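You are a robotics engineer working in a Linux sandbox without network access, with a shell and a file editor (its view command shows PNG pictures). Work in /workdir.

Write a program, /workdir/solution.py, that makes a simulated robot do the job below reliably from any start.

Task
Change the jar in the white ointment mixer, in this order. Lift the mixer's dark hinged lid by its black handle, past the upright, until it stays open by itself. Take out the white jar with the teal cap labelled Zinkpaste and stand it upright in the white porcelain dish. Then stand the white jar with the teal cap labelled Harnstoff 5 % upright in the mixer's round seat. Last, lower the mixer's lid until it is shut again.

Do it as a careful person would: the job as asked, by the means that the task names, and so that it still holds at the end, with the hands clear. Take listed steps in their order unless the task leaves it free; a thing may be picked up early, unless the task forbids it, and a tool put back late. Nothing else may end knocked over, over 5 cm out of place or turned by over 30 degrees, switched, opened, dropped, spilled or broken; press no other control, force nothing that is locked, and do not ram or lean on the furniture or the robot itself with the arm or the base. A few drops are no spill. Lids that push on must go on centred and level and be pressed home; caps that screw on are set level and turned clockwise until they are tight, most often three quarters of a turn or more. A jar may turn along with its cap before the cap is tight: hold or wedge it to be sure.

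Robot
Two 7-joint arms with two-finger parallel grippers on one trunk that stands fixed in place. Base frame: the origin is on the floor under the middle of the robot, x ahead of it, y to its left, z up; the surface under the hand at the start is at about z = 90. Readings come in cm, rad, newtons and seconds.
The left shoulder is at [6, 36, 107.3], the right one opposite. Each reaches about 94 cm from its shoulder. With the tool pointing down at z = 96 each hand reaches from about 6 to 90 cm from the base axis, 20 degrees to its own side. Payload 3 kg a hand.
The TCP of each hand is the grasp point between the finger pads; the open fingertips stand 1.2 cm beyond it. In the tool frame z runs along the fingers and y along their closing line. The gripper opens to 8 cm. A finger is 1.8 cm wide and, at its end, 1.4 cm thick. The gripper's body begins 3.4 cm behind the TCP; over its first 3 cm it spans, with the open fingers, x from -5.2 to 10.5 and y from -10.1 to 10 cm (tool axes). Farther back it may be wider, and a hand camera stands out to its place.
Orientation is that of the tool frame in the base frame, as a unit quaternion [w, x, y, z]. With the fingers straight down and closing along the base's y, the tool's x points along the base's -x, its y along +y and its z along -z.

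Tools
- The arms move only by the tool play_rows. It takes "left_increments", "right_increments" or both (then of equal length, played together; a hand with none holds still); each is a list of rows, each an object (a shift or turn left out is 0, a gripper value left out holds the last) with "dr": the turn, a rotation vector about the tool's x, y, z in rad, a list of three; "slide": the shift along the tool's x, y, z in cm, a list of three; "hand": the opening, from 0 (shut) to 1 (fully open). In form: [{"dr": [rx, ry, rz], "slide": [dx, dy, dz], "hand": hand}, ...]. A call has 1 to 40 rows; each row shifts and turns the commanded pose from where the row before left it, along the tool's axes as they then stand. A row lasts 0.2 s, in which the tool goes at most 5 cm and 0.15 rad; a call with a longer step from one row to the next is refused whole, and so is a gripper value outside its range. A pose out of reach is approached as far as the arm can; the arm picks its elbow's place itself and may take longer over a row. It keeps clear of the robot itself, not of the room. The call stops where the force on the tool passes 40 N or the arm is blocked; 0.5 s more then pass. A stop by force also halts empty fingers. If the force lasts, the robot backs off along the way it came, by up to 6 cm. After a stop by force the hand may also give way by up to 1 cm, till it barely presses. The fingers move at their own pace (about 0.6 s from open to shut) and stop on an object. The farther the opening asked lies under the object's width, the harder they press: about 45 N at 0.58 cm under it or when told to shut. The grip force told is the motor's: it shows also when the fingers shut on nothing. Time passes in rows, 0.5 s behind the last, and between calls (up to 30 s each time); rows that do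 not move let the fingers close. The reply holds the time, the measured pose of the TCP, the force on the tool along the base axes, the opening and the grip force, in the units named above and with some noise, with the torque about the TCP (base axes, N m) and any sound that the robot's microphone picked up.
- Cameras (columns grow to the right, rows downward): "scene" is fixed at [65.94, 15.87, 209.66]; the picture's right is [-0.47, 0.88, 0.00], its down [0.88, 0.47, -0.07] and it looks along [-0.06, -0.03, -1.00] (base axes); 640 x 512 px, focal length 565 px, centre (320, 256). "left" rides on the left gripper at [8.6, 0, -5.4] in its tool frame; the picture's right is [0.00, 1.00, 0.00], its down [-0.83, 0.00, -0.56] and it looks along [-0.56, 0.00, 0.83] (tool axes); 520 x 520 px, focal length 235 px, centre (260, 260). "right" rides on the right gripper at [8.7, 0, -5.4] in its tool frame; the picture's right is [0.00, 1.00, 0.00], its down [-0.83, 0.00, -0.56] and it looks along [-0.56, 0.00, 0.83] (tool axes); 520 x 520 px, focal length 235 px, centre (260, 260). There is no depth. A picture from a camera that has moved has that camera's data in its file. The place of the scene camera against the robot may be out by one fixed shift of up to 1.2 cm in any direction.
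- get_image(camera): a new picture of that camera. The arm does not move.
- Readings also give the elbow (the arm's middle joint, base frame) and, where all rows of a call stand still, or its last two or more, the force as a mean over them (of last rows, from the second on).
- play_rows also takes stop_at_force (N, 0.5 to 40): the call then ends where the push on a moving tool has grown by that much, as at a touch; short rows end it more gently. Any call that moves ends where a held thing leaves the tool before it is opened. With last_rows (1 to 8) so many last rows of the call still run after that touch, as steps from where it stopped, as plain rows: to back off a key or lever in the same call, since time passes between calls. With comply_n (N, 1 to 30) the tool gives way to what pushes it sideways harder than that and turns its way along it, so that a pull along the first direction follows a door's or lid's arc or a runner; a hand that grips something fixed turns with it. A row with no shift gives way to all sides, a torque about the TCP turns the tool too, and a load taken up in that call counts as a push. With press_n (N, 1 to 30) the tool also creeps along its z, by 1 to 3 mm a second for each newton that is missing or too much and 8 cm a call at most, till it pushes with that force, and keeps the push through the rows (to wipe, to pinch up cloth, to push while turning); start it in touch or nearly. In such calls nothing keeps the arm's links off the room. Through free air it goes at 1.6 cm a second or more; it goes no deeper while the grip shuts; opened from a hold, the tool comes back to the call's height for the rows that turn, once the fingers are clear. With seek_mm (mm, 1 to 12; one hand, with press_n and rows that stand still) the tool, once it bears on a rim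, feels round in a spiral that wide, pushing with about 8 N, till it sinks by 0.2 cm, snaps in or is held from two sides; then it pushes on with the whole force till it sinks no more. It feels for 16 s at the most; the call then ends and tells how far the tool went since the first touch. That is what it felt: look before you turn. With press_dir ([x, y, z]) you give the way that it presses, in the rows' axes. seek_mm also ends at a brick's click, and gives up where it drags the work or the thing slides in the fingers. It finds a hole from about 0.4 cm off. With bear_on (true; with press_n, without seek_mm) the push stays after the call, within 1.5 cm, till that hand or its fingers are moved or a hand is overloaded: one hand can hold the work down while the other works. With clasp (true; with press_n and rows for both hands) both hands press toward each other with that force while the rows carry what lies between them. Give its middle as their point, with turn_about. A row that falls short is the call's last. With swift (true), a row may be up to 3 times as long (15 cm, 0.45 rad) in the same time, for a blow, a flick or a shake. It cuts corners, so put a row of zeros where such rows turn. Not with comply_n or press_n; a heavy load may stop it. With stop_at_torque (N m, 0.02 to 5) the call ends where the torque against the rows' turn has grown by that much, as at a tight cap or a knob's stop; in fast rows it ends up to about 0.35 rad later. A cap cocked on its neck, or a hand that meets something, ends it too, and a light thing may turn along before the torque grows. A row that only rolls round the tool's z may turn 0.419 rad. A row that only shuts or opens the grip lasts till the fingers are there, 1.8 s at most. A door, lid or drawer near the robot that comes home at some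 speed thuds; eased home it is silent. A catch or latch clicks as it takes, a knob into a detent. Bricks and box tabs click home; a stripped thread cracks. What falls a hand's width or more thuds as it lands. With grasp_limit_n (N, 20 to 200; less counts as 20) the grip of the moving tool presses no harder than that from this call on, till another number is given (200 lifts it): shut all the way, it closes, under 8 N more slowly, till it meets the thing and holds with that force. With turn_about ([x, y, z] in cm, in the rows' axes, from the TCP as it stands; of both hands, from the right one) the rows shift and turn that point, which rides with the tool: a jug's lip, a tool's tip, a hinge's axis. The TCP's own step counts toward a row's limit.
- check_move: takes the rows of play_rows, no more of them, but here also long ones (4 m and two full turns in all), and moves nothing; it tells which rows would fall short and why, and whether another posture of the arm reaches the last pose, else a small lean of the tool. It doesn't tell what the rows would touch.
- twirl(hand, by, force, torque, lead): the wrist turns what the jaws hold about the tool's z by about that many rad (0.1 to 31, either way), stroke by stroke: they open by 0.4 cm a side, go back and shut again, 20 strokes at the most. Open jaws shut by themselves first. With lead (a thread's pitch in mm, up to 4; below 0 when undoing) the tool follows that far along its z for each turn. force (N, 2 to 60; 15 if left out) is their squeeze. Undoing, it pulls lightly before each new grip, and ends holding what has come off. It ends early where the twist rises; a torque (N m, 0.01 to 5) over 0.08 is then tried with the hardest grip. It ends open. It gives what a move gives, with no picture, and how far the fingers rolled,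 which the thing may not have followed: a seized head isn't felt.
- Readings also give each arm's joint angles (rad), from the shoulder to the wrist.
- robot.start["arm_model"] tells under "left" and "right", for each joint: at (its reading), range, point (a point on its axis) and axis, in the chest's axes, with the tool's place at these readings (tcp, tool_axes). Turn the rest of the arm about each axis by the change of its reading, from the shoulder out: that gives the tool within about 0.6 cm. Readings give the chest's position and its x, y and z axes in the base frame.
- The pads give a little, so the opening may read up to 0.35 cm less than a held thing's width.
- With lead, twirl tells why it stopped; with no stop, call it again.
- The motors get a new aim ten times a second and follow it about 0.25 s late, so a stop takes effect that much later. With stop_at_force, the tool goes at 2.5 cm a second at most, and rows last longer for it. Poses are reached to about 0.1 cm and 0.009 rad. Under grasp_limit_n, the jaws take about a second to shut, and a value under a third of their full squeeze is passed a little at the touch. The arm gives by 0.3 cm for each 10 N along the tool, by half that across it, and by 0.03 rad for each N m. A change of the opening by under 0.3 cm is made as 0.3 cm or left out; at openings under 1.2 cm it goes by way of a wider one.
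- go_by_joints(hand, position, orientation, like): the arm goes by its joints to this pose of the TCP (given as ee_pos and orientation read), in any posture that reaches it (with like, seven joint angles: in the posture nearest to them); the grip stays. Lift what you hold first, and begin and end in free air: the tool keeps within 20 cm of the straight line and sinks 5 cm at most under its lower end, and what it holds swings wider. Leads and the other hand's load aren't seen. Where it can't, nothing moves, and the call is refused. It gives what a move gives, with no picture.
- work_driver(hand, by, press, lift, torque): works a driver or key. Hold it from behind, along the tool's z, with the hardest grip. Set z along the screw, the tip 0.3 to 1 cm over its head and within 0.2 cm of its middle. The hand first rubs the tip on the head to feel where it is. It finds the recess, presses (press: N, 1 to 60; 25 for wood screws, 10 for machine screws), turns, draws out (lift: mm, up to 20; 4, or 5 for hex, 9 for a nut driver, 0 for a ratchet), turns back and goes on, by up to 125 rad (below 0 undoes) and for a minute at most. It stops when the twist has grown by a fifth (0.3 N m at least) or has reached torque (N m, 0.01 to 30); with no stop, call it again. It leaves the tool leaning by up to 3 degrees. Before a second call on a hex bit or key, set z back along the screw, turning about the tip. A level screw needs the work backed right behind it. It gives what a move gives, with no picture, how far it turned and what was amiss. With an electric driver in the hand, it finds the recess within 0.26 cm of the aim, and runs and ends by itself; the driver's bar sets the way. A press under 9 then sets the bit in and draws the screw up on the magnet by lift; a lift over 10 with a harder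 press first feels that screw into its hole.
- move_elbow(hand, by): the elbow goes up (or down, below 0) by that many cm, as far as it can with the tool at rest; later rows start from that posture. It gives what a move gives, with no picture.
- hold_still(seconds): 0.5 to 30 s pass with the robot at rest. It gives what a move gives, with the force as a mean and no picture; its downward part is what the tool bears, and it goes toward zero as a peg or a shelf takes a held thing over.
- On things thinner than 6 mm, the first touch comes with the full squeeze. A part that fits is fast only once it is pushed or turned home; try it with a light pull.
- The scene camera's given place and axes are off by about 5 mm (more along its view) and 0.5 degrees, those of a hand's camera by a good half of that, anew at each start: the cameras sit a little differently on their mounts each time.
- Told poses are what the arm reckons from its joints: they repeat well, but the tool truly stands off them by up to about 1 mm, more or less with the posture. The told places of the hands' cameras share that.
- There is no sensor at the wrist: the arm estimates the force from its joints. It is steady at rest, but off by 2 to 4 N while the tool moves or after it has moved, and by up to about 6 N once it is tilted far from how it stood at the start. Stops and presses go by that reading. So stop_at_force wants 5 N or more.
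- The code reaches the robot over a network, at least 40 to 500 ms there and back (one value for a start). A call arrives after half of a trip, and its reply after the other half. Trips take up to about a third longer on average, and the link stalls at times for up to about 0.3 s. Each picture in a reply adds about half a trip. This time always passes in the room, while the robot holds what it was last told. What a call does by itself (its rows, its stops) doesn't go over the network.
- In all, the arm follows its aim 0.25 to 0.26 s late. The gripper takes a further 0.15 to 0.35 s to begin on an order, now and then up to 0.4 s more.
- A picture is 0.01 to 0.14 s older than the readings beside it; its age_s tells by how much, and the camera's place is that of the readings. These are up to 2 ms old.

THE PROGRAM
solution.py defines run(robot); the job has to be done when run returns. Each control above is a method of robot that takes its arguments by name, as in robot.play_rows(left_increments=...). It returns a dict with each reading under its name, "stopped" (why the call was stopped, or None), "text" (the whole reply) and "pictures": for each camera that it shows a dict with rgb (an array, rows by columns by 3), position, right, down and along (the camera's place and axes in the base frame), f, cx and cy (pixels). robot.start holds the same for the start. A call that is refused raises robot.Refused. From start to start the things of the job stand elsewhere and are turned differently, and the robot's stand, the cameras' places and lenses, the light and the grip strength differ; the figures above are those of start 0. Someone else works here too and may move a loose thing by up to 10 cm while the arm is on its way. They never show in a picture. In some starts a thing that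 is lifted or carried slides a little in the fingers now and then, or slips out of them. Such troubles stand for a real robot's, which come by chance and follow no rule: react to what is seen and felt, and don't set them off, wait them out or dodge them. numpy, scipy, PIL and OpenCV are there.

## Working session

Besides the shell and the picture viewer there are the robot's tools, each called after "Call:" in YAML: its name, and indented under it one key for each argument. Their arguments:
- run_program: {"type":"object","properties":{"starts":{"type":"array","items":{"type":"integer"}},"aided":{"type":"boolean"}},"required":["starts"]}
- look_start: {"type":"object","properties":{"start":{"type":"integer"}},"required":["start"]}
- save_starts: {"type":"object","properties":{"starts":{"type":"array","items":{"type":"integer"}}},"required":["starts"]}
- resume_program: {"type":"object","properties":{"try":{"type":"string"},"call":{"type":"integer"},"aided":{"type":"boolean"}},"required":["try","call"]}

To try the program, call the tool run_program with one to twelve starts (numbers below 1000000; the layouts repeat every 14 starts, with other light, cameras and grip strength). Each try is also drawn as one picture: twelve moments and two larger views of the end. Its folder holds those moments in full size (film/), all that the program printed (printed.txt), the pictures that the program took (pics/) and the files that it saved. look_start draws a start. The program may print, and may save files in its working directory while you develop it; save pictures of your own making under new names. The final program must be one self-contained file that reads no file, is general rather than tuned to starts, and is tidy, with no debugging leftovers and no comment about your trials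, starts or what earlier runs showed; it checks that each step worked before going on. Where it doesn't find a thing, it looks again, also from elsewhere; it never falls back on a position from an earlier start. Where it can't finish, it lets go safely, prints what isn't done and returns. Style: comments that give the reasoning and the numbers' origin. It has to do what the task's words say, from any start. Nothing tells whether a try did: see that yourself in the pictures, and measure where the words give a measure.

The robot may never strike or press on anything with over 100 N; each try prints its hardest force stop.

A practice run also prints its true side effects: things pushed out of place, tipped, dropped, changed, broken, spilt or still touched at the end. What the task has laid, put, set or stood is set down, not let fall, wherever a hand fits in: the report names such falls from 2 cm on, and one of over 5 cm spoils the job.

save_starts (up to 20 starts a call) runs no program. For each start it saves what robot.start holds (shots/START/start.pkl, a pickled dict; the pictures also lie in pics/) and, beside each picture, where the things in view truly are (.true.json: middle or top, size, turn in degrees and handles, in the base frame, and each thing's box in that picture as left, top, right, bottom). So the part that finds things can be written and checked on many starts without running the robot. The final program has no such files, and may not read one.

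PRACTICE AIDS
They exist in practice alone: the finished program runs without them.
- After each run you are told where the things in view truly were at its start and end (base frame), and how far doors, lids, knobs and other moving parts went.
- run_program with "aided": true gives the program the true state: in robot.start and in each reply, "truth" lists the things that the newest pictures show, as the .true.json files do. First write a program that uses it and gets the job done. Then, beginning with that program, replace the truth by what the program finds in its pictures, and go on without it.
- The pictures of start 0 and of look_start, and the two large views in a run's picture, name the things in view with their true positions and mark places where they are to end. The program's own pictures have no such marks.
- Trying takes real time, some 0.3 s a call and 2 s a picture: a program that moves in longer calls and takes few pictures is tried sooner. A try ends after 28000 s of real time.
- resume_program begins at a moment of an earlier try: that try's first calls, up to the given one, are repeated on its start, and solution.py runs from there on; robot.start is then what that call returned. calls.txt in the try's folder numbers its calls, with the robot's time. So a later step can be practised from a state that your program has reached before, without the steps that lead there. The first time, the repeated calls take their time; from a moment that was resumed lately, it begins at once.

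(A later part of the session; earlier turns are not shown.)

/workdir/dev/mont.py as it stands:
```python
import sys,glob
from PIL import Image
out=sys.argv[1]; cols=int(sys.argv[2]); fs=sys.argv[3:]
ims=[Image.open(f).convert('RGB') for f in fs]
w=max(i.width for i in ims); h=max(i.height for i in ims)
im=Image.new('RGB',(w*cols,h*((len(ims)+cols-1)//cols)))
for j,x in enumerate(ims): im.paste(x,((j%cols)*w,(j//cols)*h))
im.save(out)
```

View /workdir/pics/a.png

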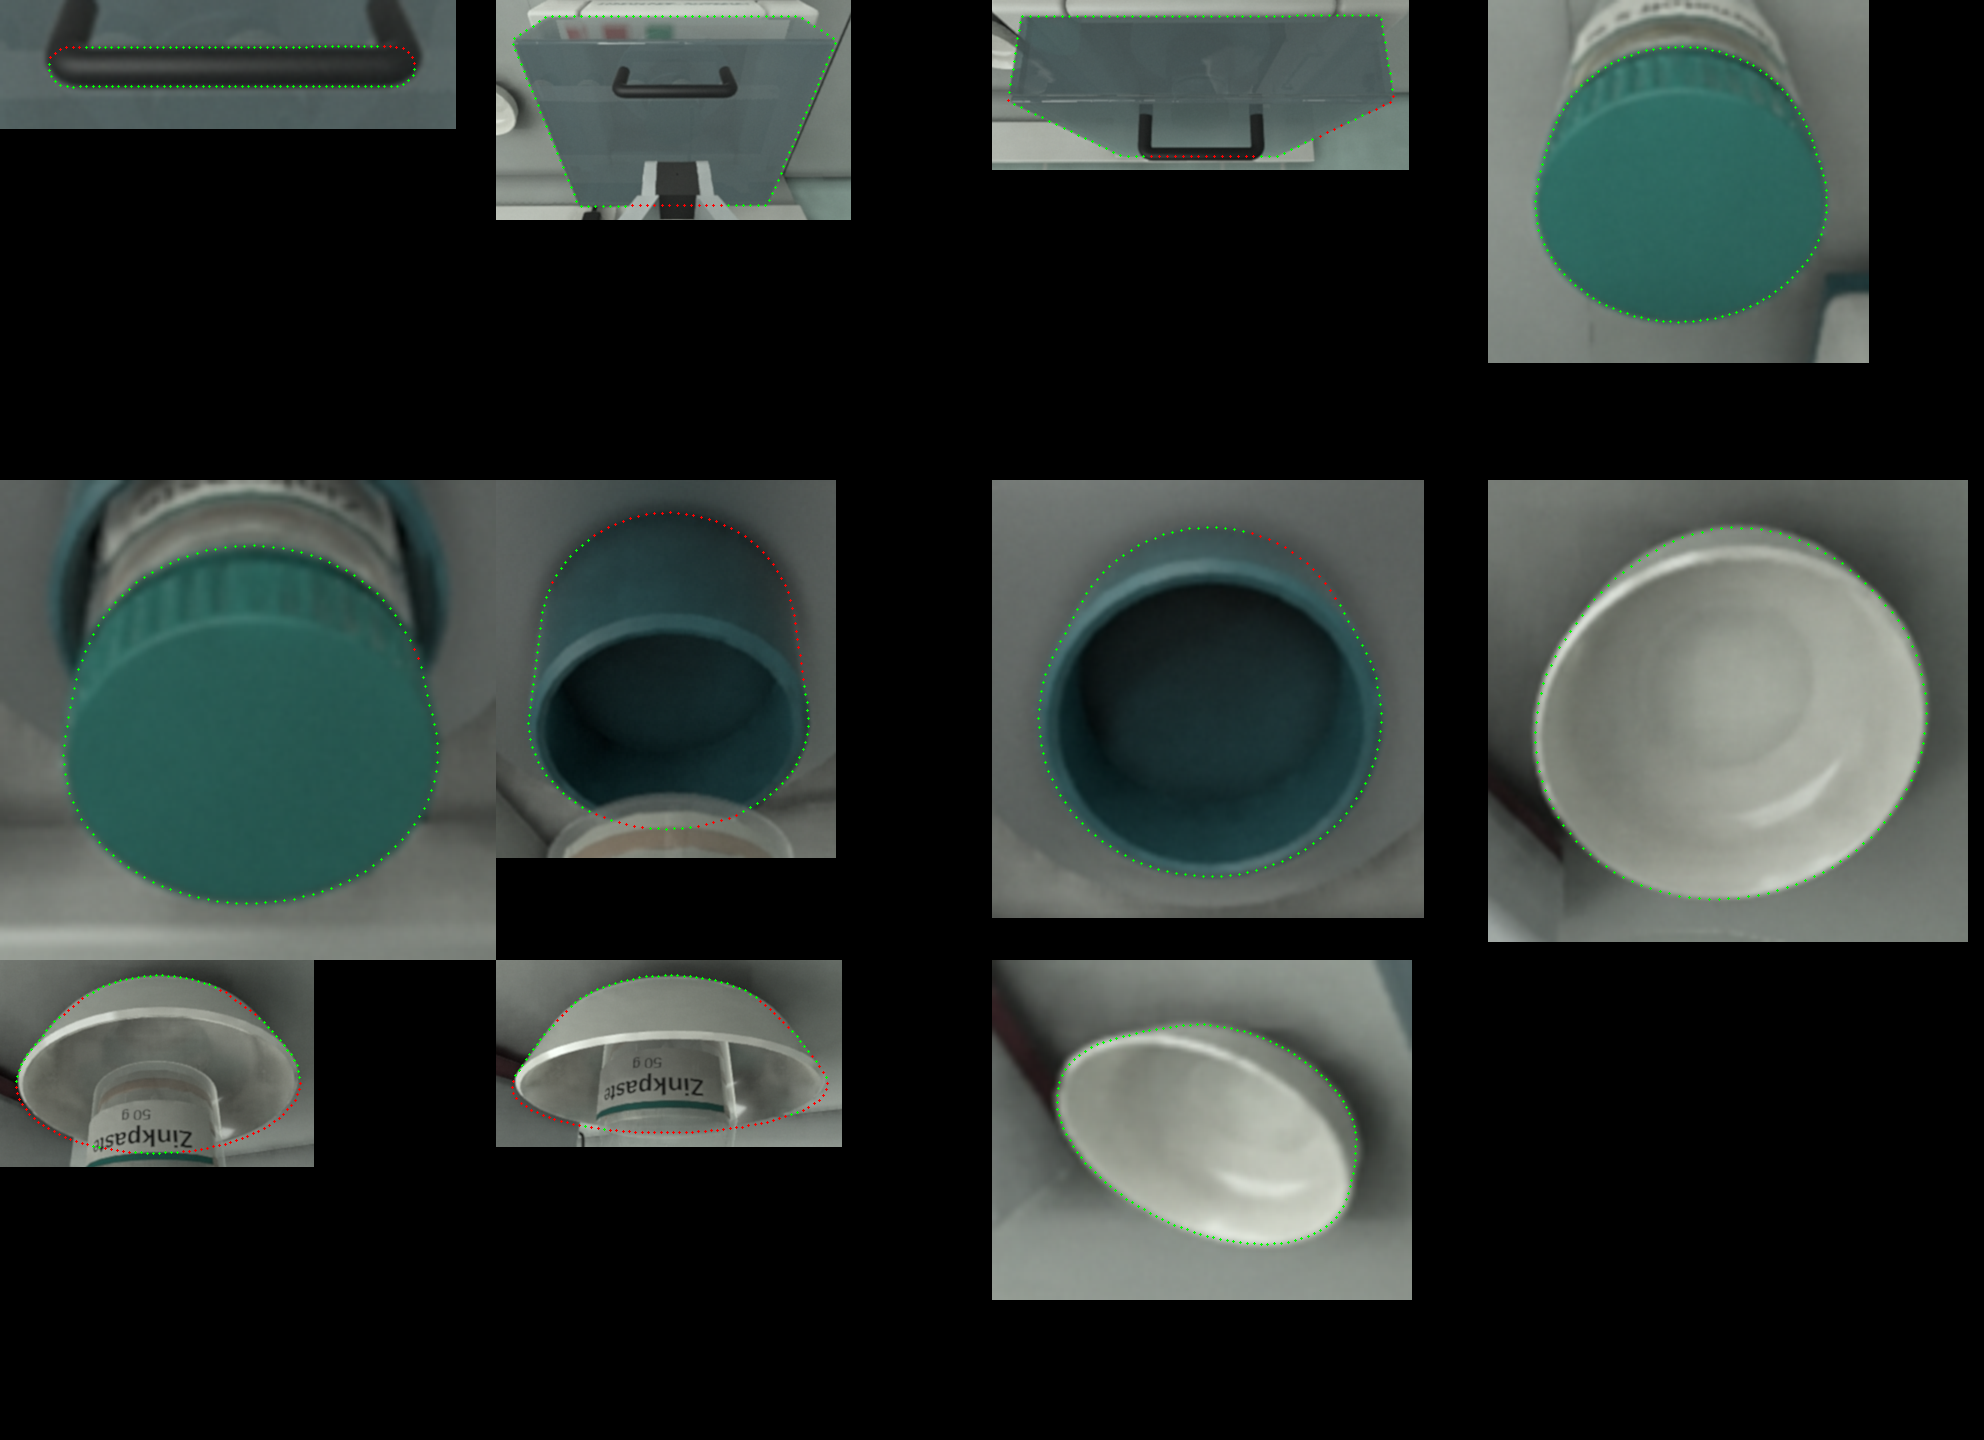

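```bash
cd /workdir; ls; ls dev; cat dev/base.py dev/tr.py dev/e5.py
```

```text
dev
pics
runs
shots
solution.py
start0
base.py
e1.py
e2.py
e3.py
e4.py
e5.py
m1.py
meas.py
mk.sh
mont.py
padfit.py
show.sh
tr.py
ut.py
vis0.py
import numpy as np, cv2, pickle
from scipy.spatial.transform import Rotation as Rot

def unit(v):
    v=np.asarray(v,float); return v/np.linalg.norm(v)
def rot(axis,deg): return Rot.from_rotvec(unit(axis)*np.radians(deg)).as_matrix()
VERB=True
DOWN=np.diag([-1.,1.,-1.])
def axes(z,y):
    z=unit(z); y=np.asarray(y,float); y=unit(y-z*(y@z)); return np.column_stack([np.cross(y,z),y,z])

class Bot:
    def __init__(s,robot):
        s.r=robot; s.last=dict(robot.start); s.n=0
    def pose(s,h):
        q=s.last[h+'_orientation']
        return np.array(s.last[h+'_ee_pos'],float),Rot.from_quat([q[1],q[2],q[3],q[0]]).as_matrix()
    def call(s,name,**kw):
        rep=getattr(s.r,name)(**kw)
        s.last.update(rep)
        return rep
    def rows(s,h,way,step=4.0,turn=0.13,grip=None):
        p,R=s.pose(h); out=[]
        for q,Q in way:
            q=np.asarray(q,float)
            w=Rot.from_matrix(R.T@Q).as_rotvec()
            n=max(1,int(np.ceil(max(np.linalg.norm(q-p)/step,np.linalg.norm(w)/turn))))
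            d=(q-p)/n
            for i in range(n):
                row={'slide':(R.T@d).tolist(),'dr':(w/n).tolist()}
                if grip is not None: row['hand']=grip
                out.append(row); R=R@Rot.from_rotvec(w/n).as_matrix()
            p=q
        return out
    def go(s,h,way,step=4.0,turn=0.13,grip=None,**kw):
        rows=s.rows(h,way,step,turn,grip)
        for i in range(0,len(rows),40):
            rep=s.call('play_rows',**{h+'_increments':rows[i:i+40]},**kw)
            if rep['stopped']: break
        p,R=s.pose(h)
        if VERB: print('go',h,np.round(way[-1][0],1),'->',p,'angerr %.1f'%np.degrees(Rot.from_matrix(R.T@way[-1][1]).magnitude()),'F',rep[h+'_contact_force'],'w',rep[h+'_width'],'stopped',rep['stopped'],'t',rep['time'],'q',rep[h+'_joint angles'])
        return rep
    def grip(s,h,v,**kw):
        rep=s.call('play_rows',**{h+'_increments':[{'hand':v}]},**kw)
        if VERB: print('grip',h,v,'w',rep[h+'_width'],'gf',rep[h+'_gripper_force'],'F',rep[h+'_contact_force'])
        return rep
    def pic(s,cam):
        rep=s.r.get_image(camera=cam)
        return rep['pictures'][cam]
def truth(b,name,cam='scene'):
    rep=b.r.get_image(camera=cam)
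    T=rep['truth']
    if isinstance(T,dict): T=T.get('things',T)
    return [t for t in T if t['name']==name]
def lidang(b,cam='left'):
    t=truth(b,'ointment mixer lid',cam)
    return t[0]['now'] if t else None
def lidpt(piv,th,rel): return np.array(piv,float)+rot([0,1,0],th)@np.array(rel,float)
HANDLE=[-19.5,0,8.5]
def tilt(phi,roll=0): return rot([0,1,0],-phi)@DOWN@rot([0,0,1],roll)
def still(b,h,n=3):
    rep=b.call('play_rows',**{h+'_increments':[{}]*n})
    return np.array(rep[h+'_contact_force'])
def hookpose(piv,t,psi,gap=0.0,deep=-0.2):
    R=tilt(psi-t)
    return lidpt(piv,t,HANDLE)+R[:,2]*deep+R[:,0]*(1.45+gap),R
def wallpose(piv,t,back=0.0):
    R=tilt(np.interp(t,[66,100],[76,62]))
    return lidpt(piv,t,[-18.5,11.72,0.4])-R[:,2]*back,R
def az(a,phi): return rot([0,0,1],a)@tilt(phi)
def run(robot):
    global VERB
    b=Bot(robot); L='left'; VERB=False
    piv=truth(b,'ointment mixer lid')[0]['pivot']
    dish=np.array(truth(b,'catch dish')[0]['top']); new=np.array(truth(b,'mixing jar')[0]['centre'])
    seat=np.array([piv[0]-12,piv[1],101.7])
    b.go(L,[([piv[0]-28,piv[1]-6,130],tilt(0))],grip=0); b.pic(L)
    b.go(L,[([piv[0]-20,piv[1],122],tilt(0))],grip=0); b.pic(L)
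    p,R=hookpose(piv,0,45)
    b.go(L,[(p+[-5,0,6],R)],grip=0); b.pic(L)
    b.go(L,[(p+[-1.2,0,2],R),(p+[-1.2,0,0],R),(p+[-0.3,0,0],R)],stop_at_force=15)
    rep=b.go(L,[hookpose(piv,t,45+t*50/66) for t in np.linspace(0,66,23)[1:]],stop_at_force=22)
    if rep['stopped']: print(rep['stopped']); return
    b.go(L,[hookpose(piv,66,95,0.25),hookpose(piv,66,95,0.25,-4)],stop_at_force=15); print('   free',lidang(b))
    VERB=True
    p,R=wallpose(piv,66,4)
    b.go(L,[(p+[0,-6,8],tilt(45)),(p+[0,0,3],tilt(60)),(p,R)],grip=0.4,step=2,turn=0.07); print('   ',lidang(b))
    b.go(L,[wallpose(piv,66)],stop_at_force=10)
    b.grip(L,0,grasp_limit_n=20)
    rep=b.go(L,[wallpose(piv,t) for t in np.linspace(66,99.5,12)[1:]],stop_at_force=18); print('   ',lidang(b))
    b.grip(L,0.3)
    b.go(L,[wallpose(piv,100,4)],step=1); print('   ',lidang(b))
    b.go(L,[(seat+[0,0,16],tilt(15))],grip=1); b.pic(L)
    R=az(-15,35); g=seat+[0,0,6.8]
    b.go(L,[(g-R[:,2]*6,R)]); b.pic(L)
    b.go(L,[(g,R)],stop_at_force=10); b.pic(L)
    b.grip(L,0,grasp_limit_n=40)
    b.go(L,[(g+[0,0,6.5],R)],stop_at_force=15); b.pic(L); print(still(b,L))
    a=np.degrees(np.arctan2(dish[1]-36,dish[0]-6)); R=az(a,35)
    b.go(L,[(np.r_[dish[:2],114]-[6,-2,0],R)],step=2); b.pic(L)
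    b.go(L,[(dish+[0,0,9],R)],step=2); b.pic(L)
    b.go(L,[(dish+[0,0,6.3],R)],stop_at_force=6,step=0.3); b.pic(L)
    b.grip(L,1)
    b.go(L,[(dish+[0,0,7]-R[:,2]*8,R)],step=2); b.pic(L); print(truth(b,'mixing jar'))
    b.go(L,[(seat+[0,-10,16],tilt(15)),(seat+[2,0,12],tilt(0))]); b.pic(L)
    b.go(L,[(new+[0,0,20],tilt(0)),(new+[0,0,10],tilt(0))]); b.pic(L)
    b.go(L,[(new+[0,0,1.6],tilt(0))],stop_at_force=10); b.pic(L)
    b.grip(L,0)
    b.go(L,[(new+[0,0,20],tilt(0))],step=2); b.pic(L); print(still(b,L))
    b.go(L,[(seat+[0,0,12],tilt(0))],step=2); b.pic(L)
    b.go(L,[(seat+[0,0,4.7],tilt(0))],stop_at_force=6,step=0.3); b.pic(L)
    b.grip(L,1)
    b.go(L,[(seat+[0,0,14],tilt(0))],step=2); b.pic(L)
```

```bash
cd /workdir; cat dev/vis0.py; cat dev/ut.py; cat dev/meas.py; cat dev/m1.py; cat dev/mk.sh dev/show.sh; ls runs
```

```text
import cv2
import numpy as np
from scipy.spatial.transform import Rotation

X, Y, Z = np.eye(3)

def unit(v):
    v = np.asarray(v, float)
    return v / np.linalg.norm(v)

def turn(axis, degrees):
    return Rotation.from_rotvec(unit(axis) * np.radians(degrees)).as_matrix()

def box(xs, ys, zs):
    return np.array([[x, y, z] for x in xs for y in ys for z in zs], float)

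def rings(*levels, n=48):
    a = np.arange(n) * 2 * np.pi / n
    return np.vstack([np.column_stack([r * np.cos(a), r * np.sin(a), np.full(n, z)]) for r, z in levels])

def white_gains(rgb):
    px = cv2.GaussianBlur(rgb.astype(np.float32), (0, 0), 1.0).reshape(-1, 3)
    px = px[(px[:, 1] > 60) & (px.max(1) < 245)]
    return (1 / np.median(px / px[:, 1:2], 0)).astype(np.float32)

class View:
    def __init__(self, picture, gains, mount=(np.eye(3), np.zeros(3))):
        told = np.column_stack([picture["right"], picture["down"], picture["along"]])
        self.axes = told @ mount[0]
        self.eye = np.asarray(picture["position"], float) + told @ mount[1]
        self.f = picture["f"]
        self.centre = np.array([picture["cx"], picture["cy"]]) - 0.5
        self.rgb = picture["rgb"]
        r, g, b = np.moveaxis(cv2.GaussianBlur(picture["rgb"].astype(np.float32), (0, 0), 0.8) * gains, -1, 0)
        level = (r + g + b) / 3 + 8
        self.exposure = float(np.median(level))
        self.light = level / self.exposure
        self.dark = -self.light
        self.tint = (np.minimum(g, b) - r) / self.exposure
        self.red = (r - np.maximum(g, b)) / level
        self.green = (g - np.maximum(r, b)) / level
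        self.teal = (np.minimum(g, b) - r) / level
        self.blue = (b - g) / level
        self.warm = (r - b) / level
        self.free = np.ones(level.shape, np.float32)

    def pixel(self, points):
        c = (np.asarray(points, float) - self.eye) @ self.axes
        return self.centre + self.f * c[..., :2] / np.maximum(c[..., 2:], 0.5)

    def on_level(self, pixel, z):
        ray = self.axes @ np.append((np.asarray(pixel, float) - self.centre) / self.f, 1.0)
        return self.eye + ray * (z - self.eye[2]) / ray[2]

def sample(image, pixels):
    p = np.asarray(pixels, np.float32)
    flat = p.reshape(p.shape[0], -1, 2)
    return cv2.remap(image, flat[..., 0], flat[..., 1], cv2.INTER_LINEAR,
                     borderMode=cv2.BORDER_CONSTANT, borderValue=np.nan).reshape(p.shape[:-1])

class Outline:
    def __init__(self, view, image, body, step, keep=None):
        self.view, self.image, self.body, self.step, self.keep = view, image, body, step, keep

    def search(self, x, reach):
        pts = self.body(x)
        px = self.view.pixel(pts)
        hull = cv2.convexHull(px.astype(np.float32), returnPoints=False)[:, 0]
        i, j = hull, np.roll(hull, -1)
        along = np.append(0, np.cumsum(np.linalg.norm(px[j] - px[i], axis=1)))
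        s = (np.arange(120) + 0.5) * along[-1] / 120
        k = np.searchsorted(along, s) - 1
        self.i, self.j, self.t = i[k], j[k], ((s - along[k]) / np.diff(along)[k])[:, None]
        d = px[self.j] - px[self.i]
        self.normal = np.column_stack([d[:, 1], -d[:, 0]]) / np.linalg.norm(d, axis=1)[:, None]
        base = px[self.i] * (1 - self.t) + px[self.j] * self.t
        offsets = np.arange(-reach - 1.5, reach + 1.75, 0.5)
        profile = sample(self.image, base[:, None] + offsets[None, :, None] * self.normal[:, None])
        fall = np.nan_to_num(profile[:, :-4] - profile[:, 4:])
        offsets = offsets[2:-2]
        k = 1 + np.argmax((fall * np.exp(-0.5 * (offsets / reach) ** 2))[:, 1:-1], axis=1)
        a, b, c = (fall[np.arange(len(k)), k + m] for m in (-1, 0, 1))
        shift = offsets[k] + 0.5 * np.clip((c - a) / (2 * np.maximum(2 * b - a - c, 1e-6)), -1, 1)
        self.target = base + shift[:, None] * self.normal
        self.seen = sample(self.view.free, base) > 0.99
        if self.keep is not None:
            self.seen &= self.keep(pts[self.i] * (1 - self.t) + pts[self.j] * self.t, x)
        self.weight = self.seen * np.clip(b / self.step - 0.5, 0, 1)

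    def residual(self, x):
        px = self.view.pixel(self.body(x))
        return np.sum((px[self.i] * (1 - self.t) + px[self.j] * self.t - self.target) * self.normal, axis=1)

    def support(self, x):
        hits = (self.weight > 0.5) & (np.abs(self.residual(x)) < 1.5)
        return hits.sum() / max(self.seen.sum(), 30)

def fit(outlines, start, spread, reaches=(10, 10, 6, 4, 2.5, 2.5)):
    x, start, spread = np.array(start, float), np.array(start, float), np.array(spread, float)
    def residual(v):
        return np.concatenate([o.residual(v) for o in outlines])
    for reach in reaches:
        for o in outlines:
            o.search(x, reach)
        weight = np.concatenate([o.weight for o in outlines])
        r = residual(x)
        jac = np.column_stack([(residual(x + 1e-3 * e) - r) / 1e-3 for e in np.diag(spread)])
        dx = np.zeros(len(x))
        for scale in (0.6, 0.4, 0.3, 0.3):
            w = 0.2 * weight / (1 + ((r + jac @ dx) / (scale * reach)) ** 2) ** 2
            dx = -np.linalg.solve((jac.T * w) @ jac + np.eye(len(x)), (jac.T * w) @ r + (x - start) / spread)
        x = x + dx * spread
    return x, [o.support(x) for o in outlines]

CAMERA_AT = np.array([8.572, 0.0, -5.402])
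CAMERA_AXES = np.array([[0, -0.827, -0.5622], [1, 0, 0], [0, -0.5622, 0.827]])
PAD = np.array([[0.9, 4.88, 0.94], [0.9, 4.9, -0.46], [-0.9, 4.81, -0.53], [-0.9, 4.0, -0.5],
                [-0.9, 4.01, 0.9], [-0.9, 4.08, 1.32], [0.9, 3.82, 0.92]])

def find_mount(picture, gains):
    view = View(picture, gains)
    view.eye, view.axes = np.zeros(3), np.eye(3)
    pads = [(PAD * [1, side, 1] - CAMERA_AT) @ CAMERA_AXES for side in (-1, 1)]
    outlines = [Outline(view, view.dark, lambda x, p=p: (p - x[:3]) @ turn(Z, x[3]), 0.1) for p in pads]
    for guess in ([0, 0, 0], [0, 0.4, 0.5], [0, -0.4, -0.5], [0.4, 0, 0], [-0.4, 0, 0], [0, 0.4, -0.5], [0, -0.4, 0.5]):
        x, support = fit(outlines, guess + [0], [0.5, 0.5, 0.5, 1], (16, 12, 8, 5, 3, 2.5))
        if min(support) > 0.7:
            return turn(Z, x[3]), x[:3]
    return None
import numpy as np, json, cv2
from PIL import Image, ImageDraw
def load(path):
    path=path.replace('.png','')
    d=json.load(open(path+'.json'))
    for k in ('position','right','down','along'): d[k]=np.array(d[k],float)
    d['rgb']=np.array(Image.open(path+'.png').convert('RGB'))
    return d
def ray(p,u,v):
    d=p['along']+p['right']*(u-p['cx'])/p['f']+p['down']*(v-p['cy'])/p['f']; return d/np.linalg.norm(d)
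def hit(p,u,v,ax,val):
    d=ray(p,u,v); return p['position']+d*(val-p['position'][ax])/d[ax]
def proj(p,X):
    d=np.asarray(X,float)-p['position']; z=d@p['along']
    return np.stack([p['cx']+p['f']*(d@p['right'])/z,p['cy']+p['f']*(d@p['down'])/z],-1)
def tri(obs):
    A=np.zeros((3,3));b=np.zeros(3)
    for p,u,v in obs:
        d=ray(p,u,v);M=np.eye(3)-np.outer(d,d);A+=M;b+=M@p['position']
    return np.linalg.solve(A,b)
def zoom(p,box,k=4,grid=10):
    im=Image.fromarray(p['rgb'] if isinstance(p,dict) else p).crop(box).resize(((box[2]-box[0])*k,(box[3]-box[1])*k),Image.BICUBIC)
    d=ImageDraw.Draw(im)
    if grid:
        for x in range((box[0]//grid+1)*grid,box[2],grid):
            d.line([((x-box[0])*k,0),((x-box[0])*k,6)],fill='yellow')
            if x%(2*grid)==0: d.text(((x-box[0])*k-8,8),str(x),fill='yellow')
        for y in range((box[1]//grid+1)*grid,box[3],grid):
            d.line([(0,(y-box[1])*k),(6,(y-box[1])*k)],fill='yellow')
            if y%(2*grid)==0: d.text((8,(y-box[1])*k-5),str(y),fill='yellow')
    return im
def sheet(ims,cols,out):
    ims=[Image.fromarray(i) if isinstance(i,np.ndarray) else i for i in ims]
    w=max(i.width for i in ims); h=max(i.height for i in ims)
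    im=Image.new('RGB',(w*cols,h*((len(ims)+cols-1)//cols)))
    for j,x in enumerate(ims): im.paste(x,((j%cols)*w,(j//cols)*h))
    im.save(out)
import pickle,glob
def shot(i):
    d=pickle.load(open(f'/workdir/shots/{i}/start.pkl','rb'))
    T={}
    for c in ('scene','left','right'):
        for t in json.load(open(f'/workdir/shots/{i}/pics/000_{c}.true.json'))['things']: T.setdefault(t['name'],t)
    return d,T
def drawfit(outs,x,box=None,k=3):
    v=outs[0].view
    if box is None:
        P=np.vstack([o.view.pixel(o.body(x)) for o in outs if o.view is v]); lo=P.min(0)-15; hi=P.max(0)+15
        box=(int(max(lo[0],0)),int(max(lo[1],0)),int(min(hi[0],v.rgb.shape[1])),int(min(hi[1],v.rgb.shape[0])))
        k=max(1,int(500/max(box[2]-box[0],box[3]-box[1])))
    im=zoom(v.rgb,box,k,0); d=ImageDraw.Draw(im)
    for o in outs:
        if o.view is not v: continue
        px=v.pixel(o.body(x)); m=px[o.i]*(1-o.t)+px[o.j]*o.t; r=o.residual(x)
        for q,w,s,rr in zip(m,o.weight,o.seen,r):
            a,b=(q+0.5-box[:2])*k
            d.ellipse([a-1,b-1,a+1,b+1],fill='blue' if not s else 'lime' if w>0.5 and abs(rr)<1.5 else 'red')
    return im
import sys; sys.path.insert(0,'/workdir/dev')
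from ut import *
from vis0 import *
np.set_printoptions(precision=2,suppress=True,linewidth=150)
def views(run,cam='left'):
    fs=sorted(glob.glob(f'/workdir/runs/{run}/pics/*_{cam}.png')); p=load(fs[0]); g=white_gains(p['rgb']); m=find_mount(p,g)
    return {int(f.split('/')[-1][:3]):View(load(f),g,m) for f in fs}
from meas import *
V=views('009_start12'); print(list(V)); K=list(V)
ims=[]
def capsule(r,h):
    s=np.array([[np.cos(a)*np.cos(e),np.sin(e),np.sin(a)*np.cos(e)] for a in np.arange(16)*np.pi/8 for e in (0,.5,1.,1.5)])*r
    return np.vstack([s+[0,h,0],s*[1,-1,1]-[0,h,0]])
o=[Outline(V[k],V[k].dark,lambda x:capsule(x[3],x[4])+x[:3],0.06) for k in K[1:4]]
x,q=fit(o,[64,25,114,.5,4],[1,1,1,.1,.3]); print('bar',x,q); ims.append(drawfit(o[1:2],x))
o=[Outline(V[k],V[k].tint,lambda x:box(x[:2],x[2:4],x[4:6]),0.015) for k in K[1:4]]
x,q=fit(o,[61.5,83.5,13,37,105.2,110.8],[.5]*6); print('hood',x,q); ims.append(drawfit(o[1:2],x)); ims.append(drawfit(o[2:3],x))
for name,y,w,l,z,im in (('start',23,1.5,1.1,100.5,'green'),('stop',18.5,1.5,1.1,100.5,'red'),('sw',13.5,.9,1.6,100.6,'red')):
    o=[Outline(V[k],getattr(V[k],im),lambda x:box([-x[3],x[3]],[-x[2],x[2]],[100,z])+[x[0],x[1],0],0.05) for k in K[1:3]]
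    x,q=fit(o,[58,y,w,l],[.5]*4,(4,4,2.5)); print(name,x,q)
for name,ks,c in (('cap',[57,59,55],[48,6,97.5]),('cap',[30,32],[71.5,25,109.3])):
    ks=[k for k in ks if k in V]
    o=[Outline(V[k],V[k].tint,lambda x:rings((x[3]-.1,0),(x[3],-.15),(x[3],-1.5),(x[5],-x[4]))+x[:3],0.06) for k in ks]
    x,q=fit(o,c+[3,2,2.9],[1,1,1,.1,.3,.1]); print(name,ks,x,q); ims.append(drawfit(o,x))
ks=[39,54,67]; ks=[k for k in K if k in (39,53,54,55,67)][:2]
o=[Outline(V[k],V[k].tint,lambda x:rings((x[3],0),(x[3],-x[4]))+x[:3],0.05) for k in ks]
x,q=fit(o,[71.5,25,105,3.6,3.5],[1,1,1,.3,.5]); print('cup',ks,x,q); ims.append(drawfit(o,x)); ims.append(drawfit(o[1:],x))
o=[Outline(V[k],-V[k].light*1,lambda x:rings((x[3],0))+x[:3],0.03) for k in ks]
x,q=fit(o,[71.5,25,x[2],3.2],[1,1,1,.3],(4,4,2.5,2.5)); print('cup inner',ks,x,q)
ks=[43,45,48,K[1],K[2]]
o=[Outline(V[k],V[k].light,lambda x:rings((x[3],0),(x[3],-.15),(x[4],-1.4),(x[5],-2.8),(x[6],-4.2))+x[:3],0.04) for k in ks]
x,q=fit(o,[81.8,-9.9,94.2,6,5.5,4.7,3.3],[.5,.5,.5,.5,.5,.5,.5],(10,10,6,6,4,2.5,2.5)); print('dish',ks,x,q); ims+= [drawfit(o[i:i+1],x) for i in (0,1,2,4)]
sheet(ims,4,'/workdir/pics/a.png')
#!/bin/bash
cd /workdir/dev; cat "$@" > /workdir/solution.py
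#!/bin/bash
# show.sh cols idx... : montage of the last run's pictures (negative from the end)
cd /workdir; R=${RUN:-$(ls -dt runs/* | head -1)}; F=($(ls $R/pics/*.png)); c=$1; shift; L=""
for i in "$@"; do L="$L ${F[$i]}"; done; python3 dev/mont.py pics/a.png $c $L; echo ${#F[@]} $L
002_start0
003_start0
004_start0
005_start1
005_start10
005_start14
005_start2
006_start0
007_start10
008_start10
009_start12
```

View /workdir/start0/pics/000_scene.png

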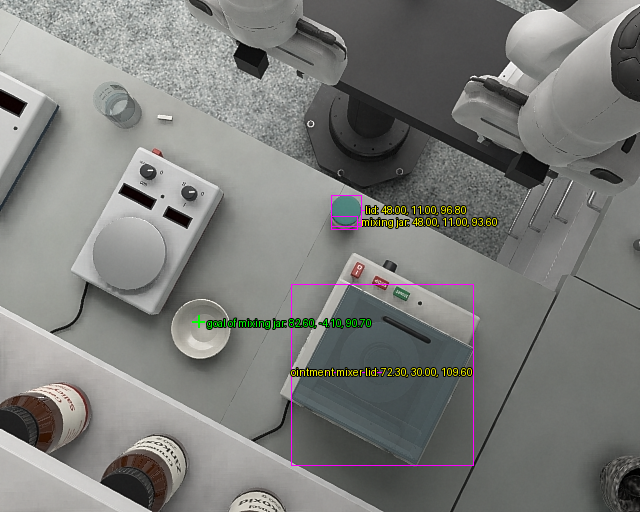

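```bash
cd /workdir; ls runs/009_start12 runs/009_start12/pics | head -80; python3 dev/mont.py pics/a.png 4 $(ls runs/009_start12/pics/*_left.png | head -16)
```

```text
runs/009_start12:
calls.txt
film
film.png
pics
printed.txt
solution.py

runs/009_start12/pics:
000_left.json
000_left.png
000_right.json
000_right.png
000_scene.json
000_scene.png
001_scene.json
001_scene.png
002_scene.json
002_scene.png
003_scene.json
003_scene.png
005_left.json
005_left.png
007_left.json
007_left.png
010_left.json
010_left.png
015_left.json
015_left.png
018_left.json
018_left.png
024_left.json
024_left.png
027_left.json
027_left.png
030_left.json
030_left.png
032_left.json
032_left.png
035_left.json
035_left.png
039_left.json
039_left.png
043_left.json
043_left.png
045_left.json
045_left.png
048_left.json
048_left.png
051_left.json
051_left.png
052_scene.json
052_scene.png
054_left.json
054_left.png
057_left.json
057_left.png
059_left.json
059_left.png
063_left.json
063_left.png
067_left.json
067_left.png
070_left.json
070_left.png
073_left.json
073_left.png
```

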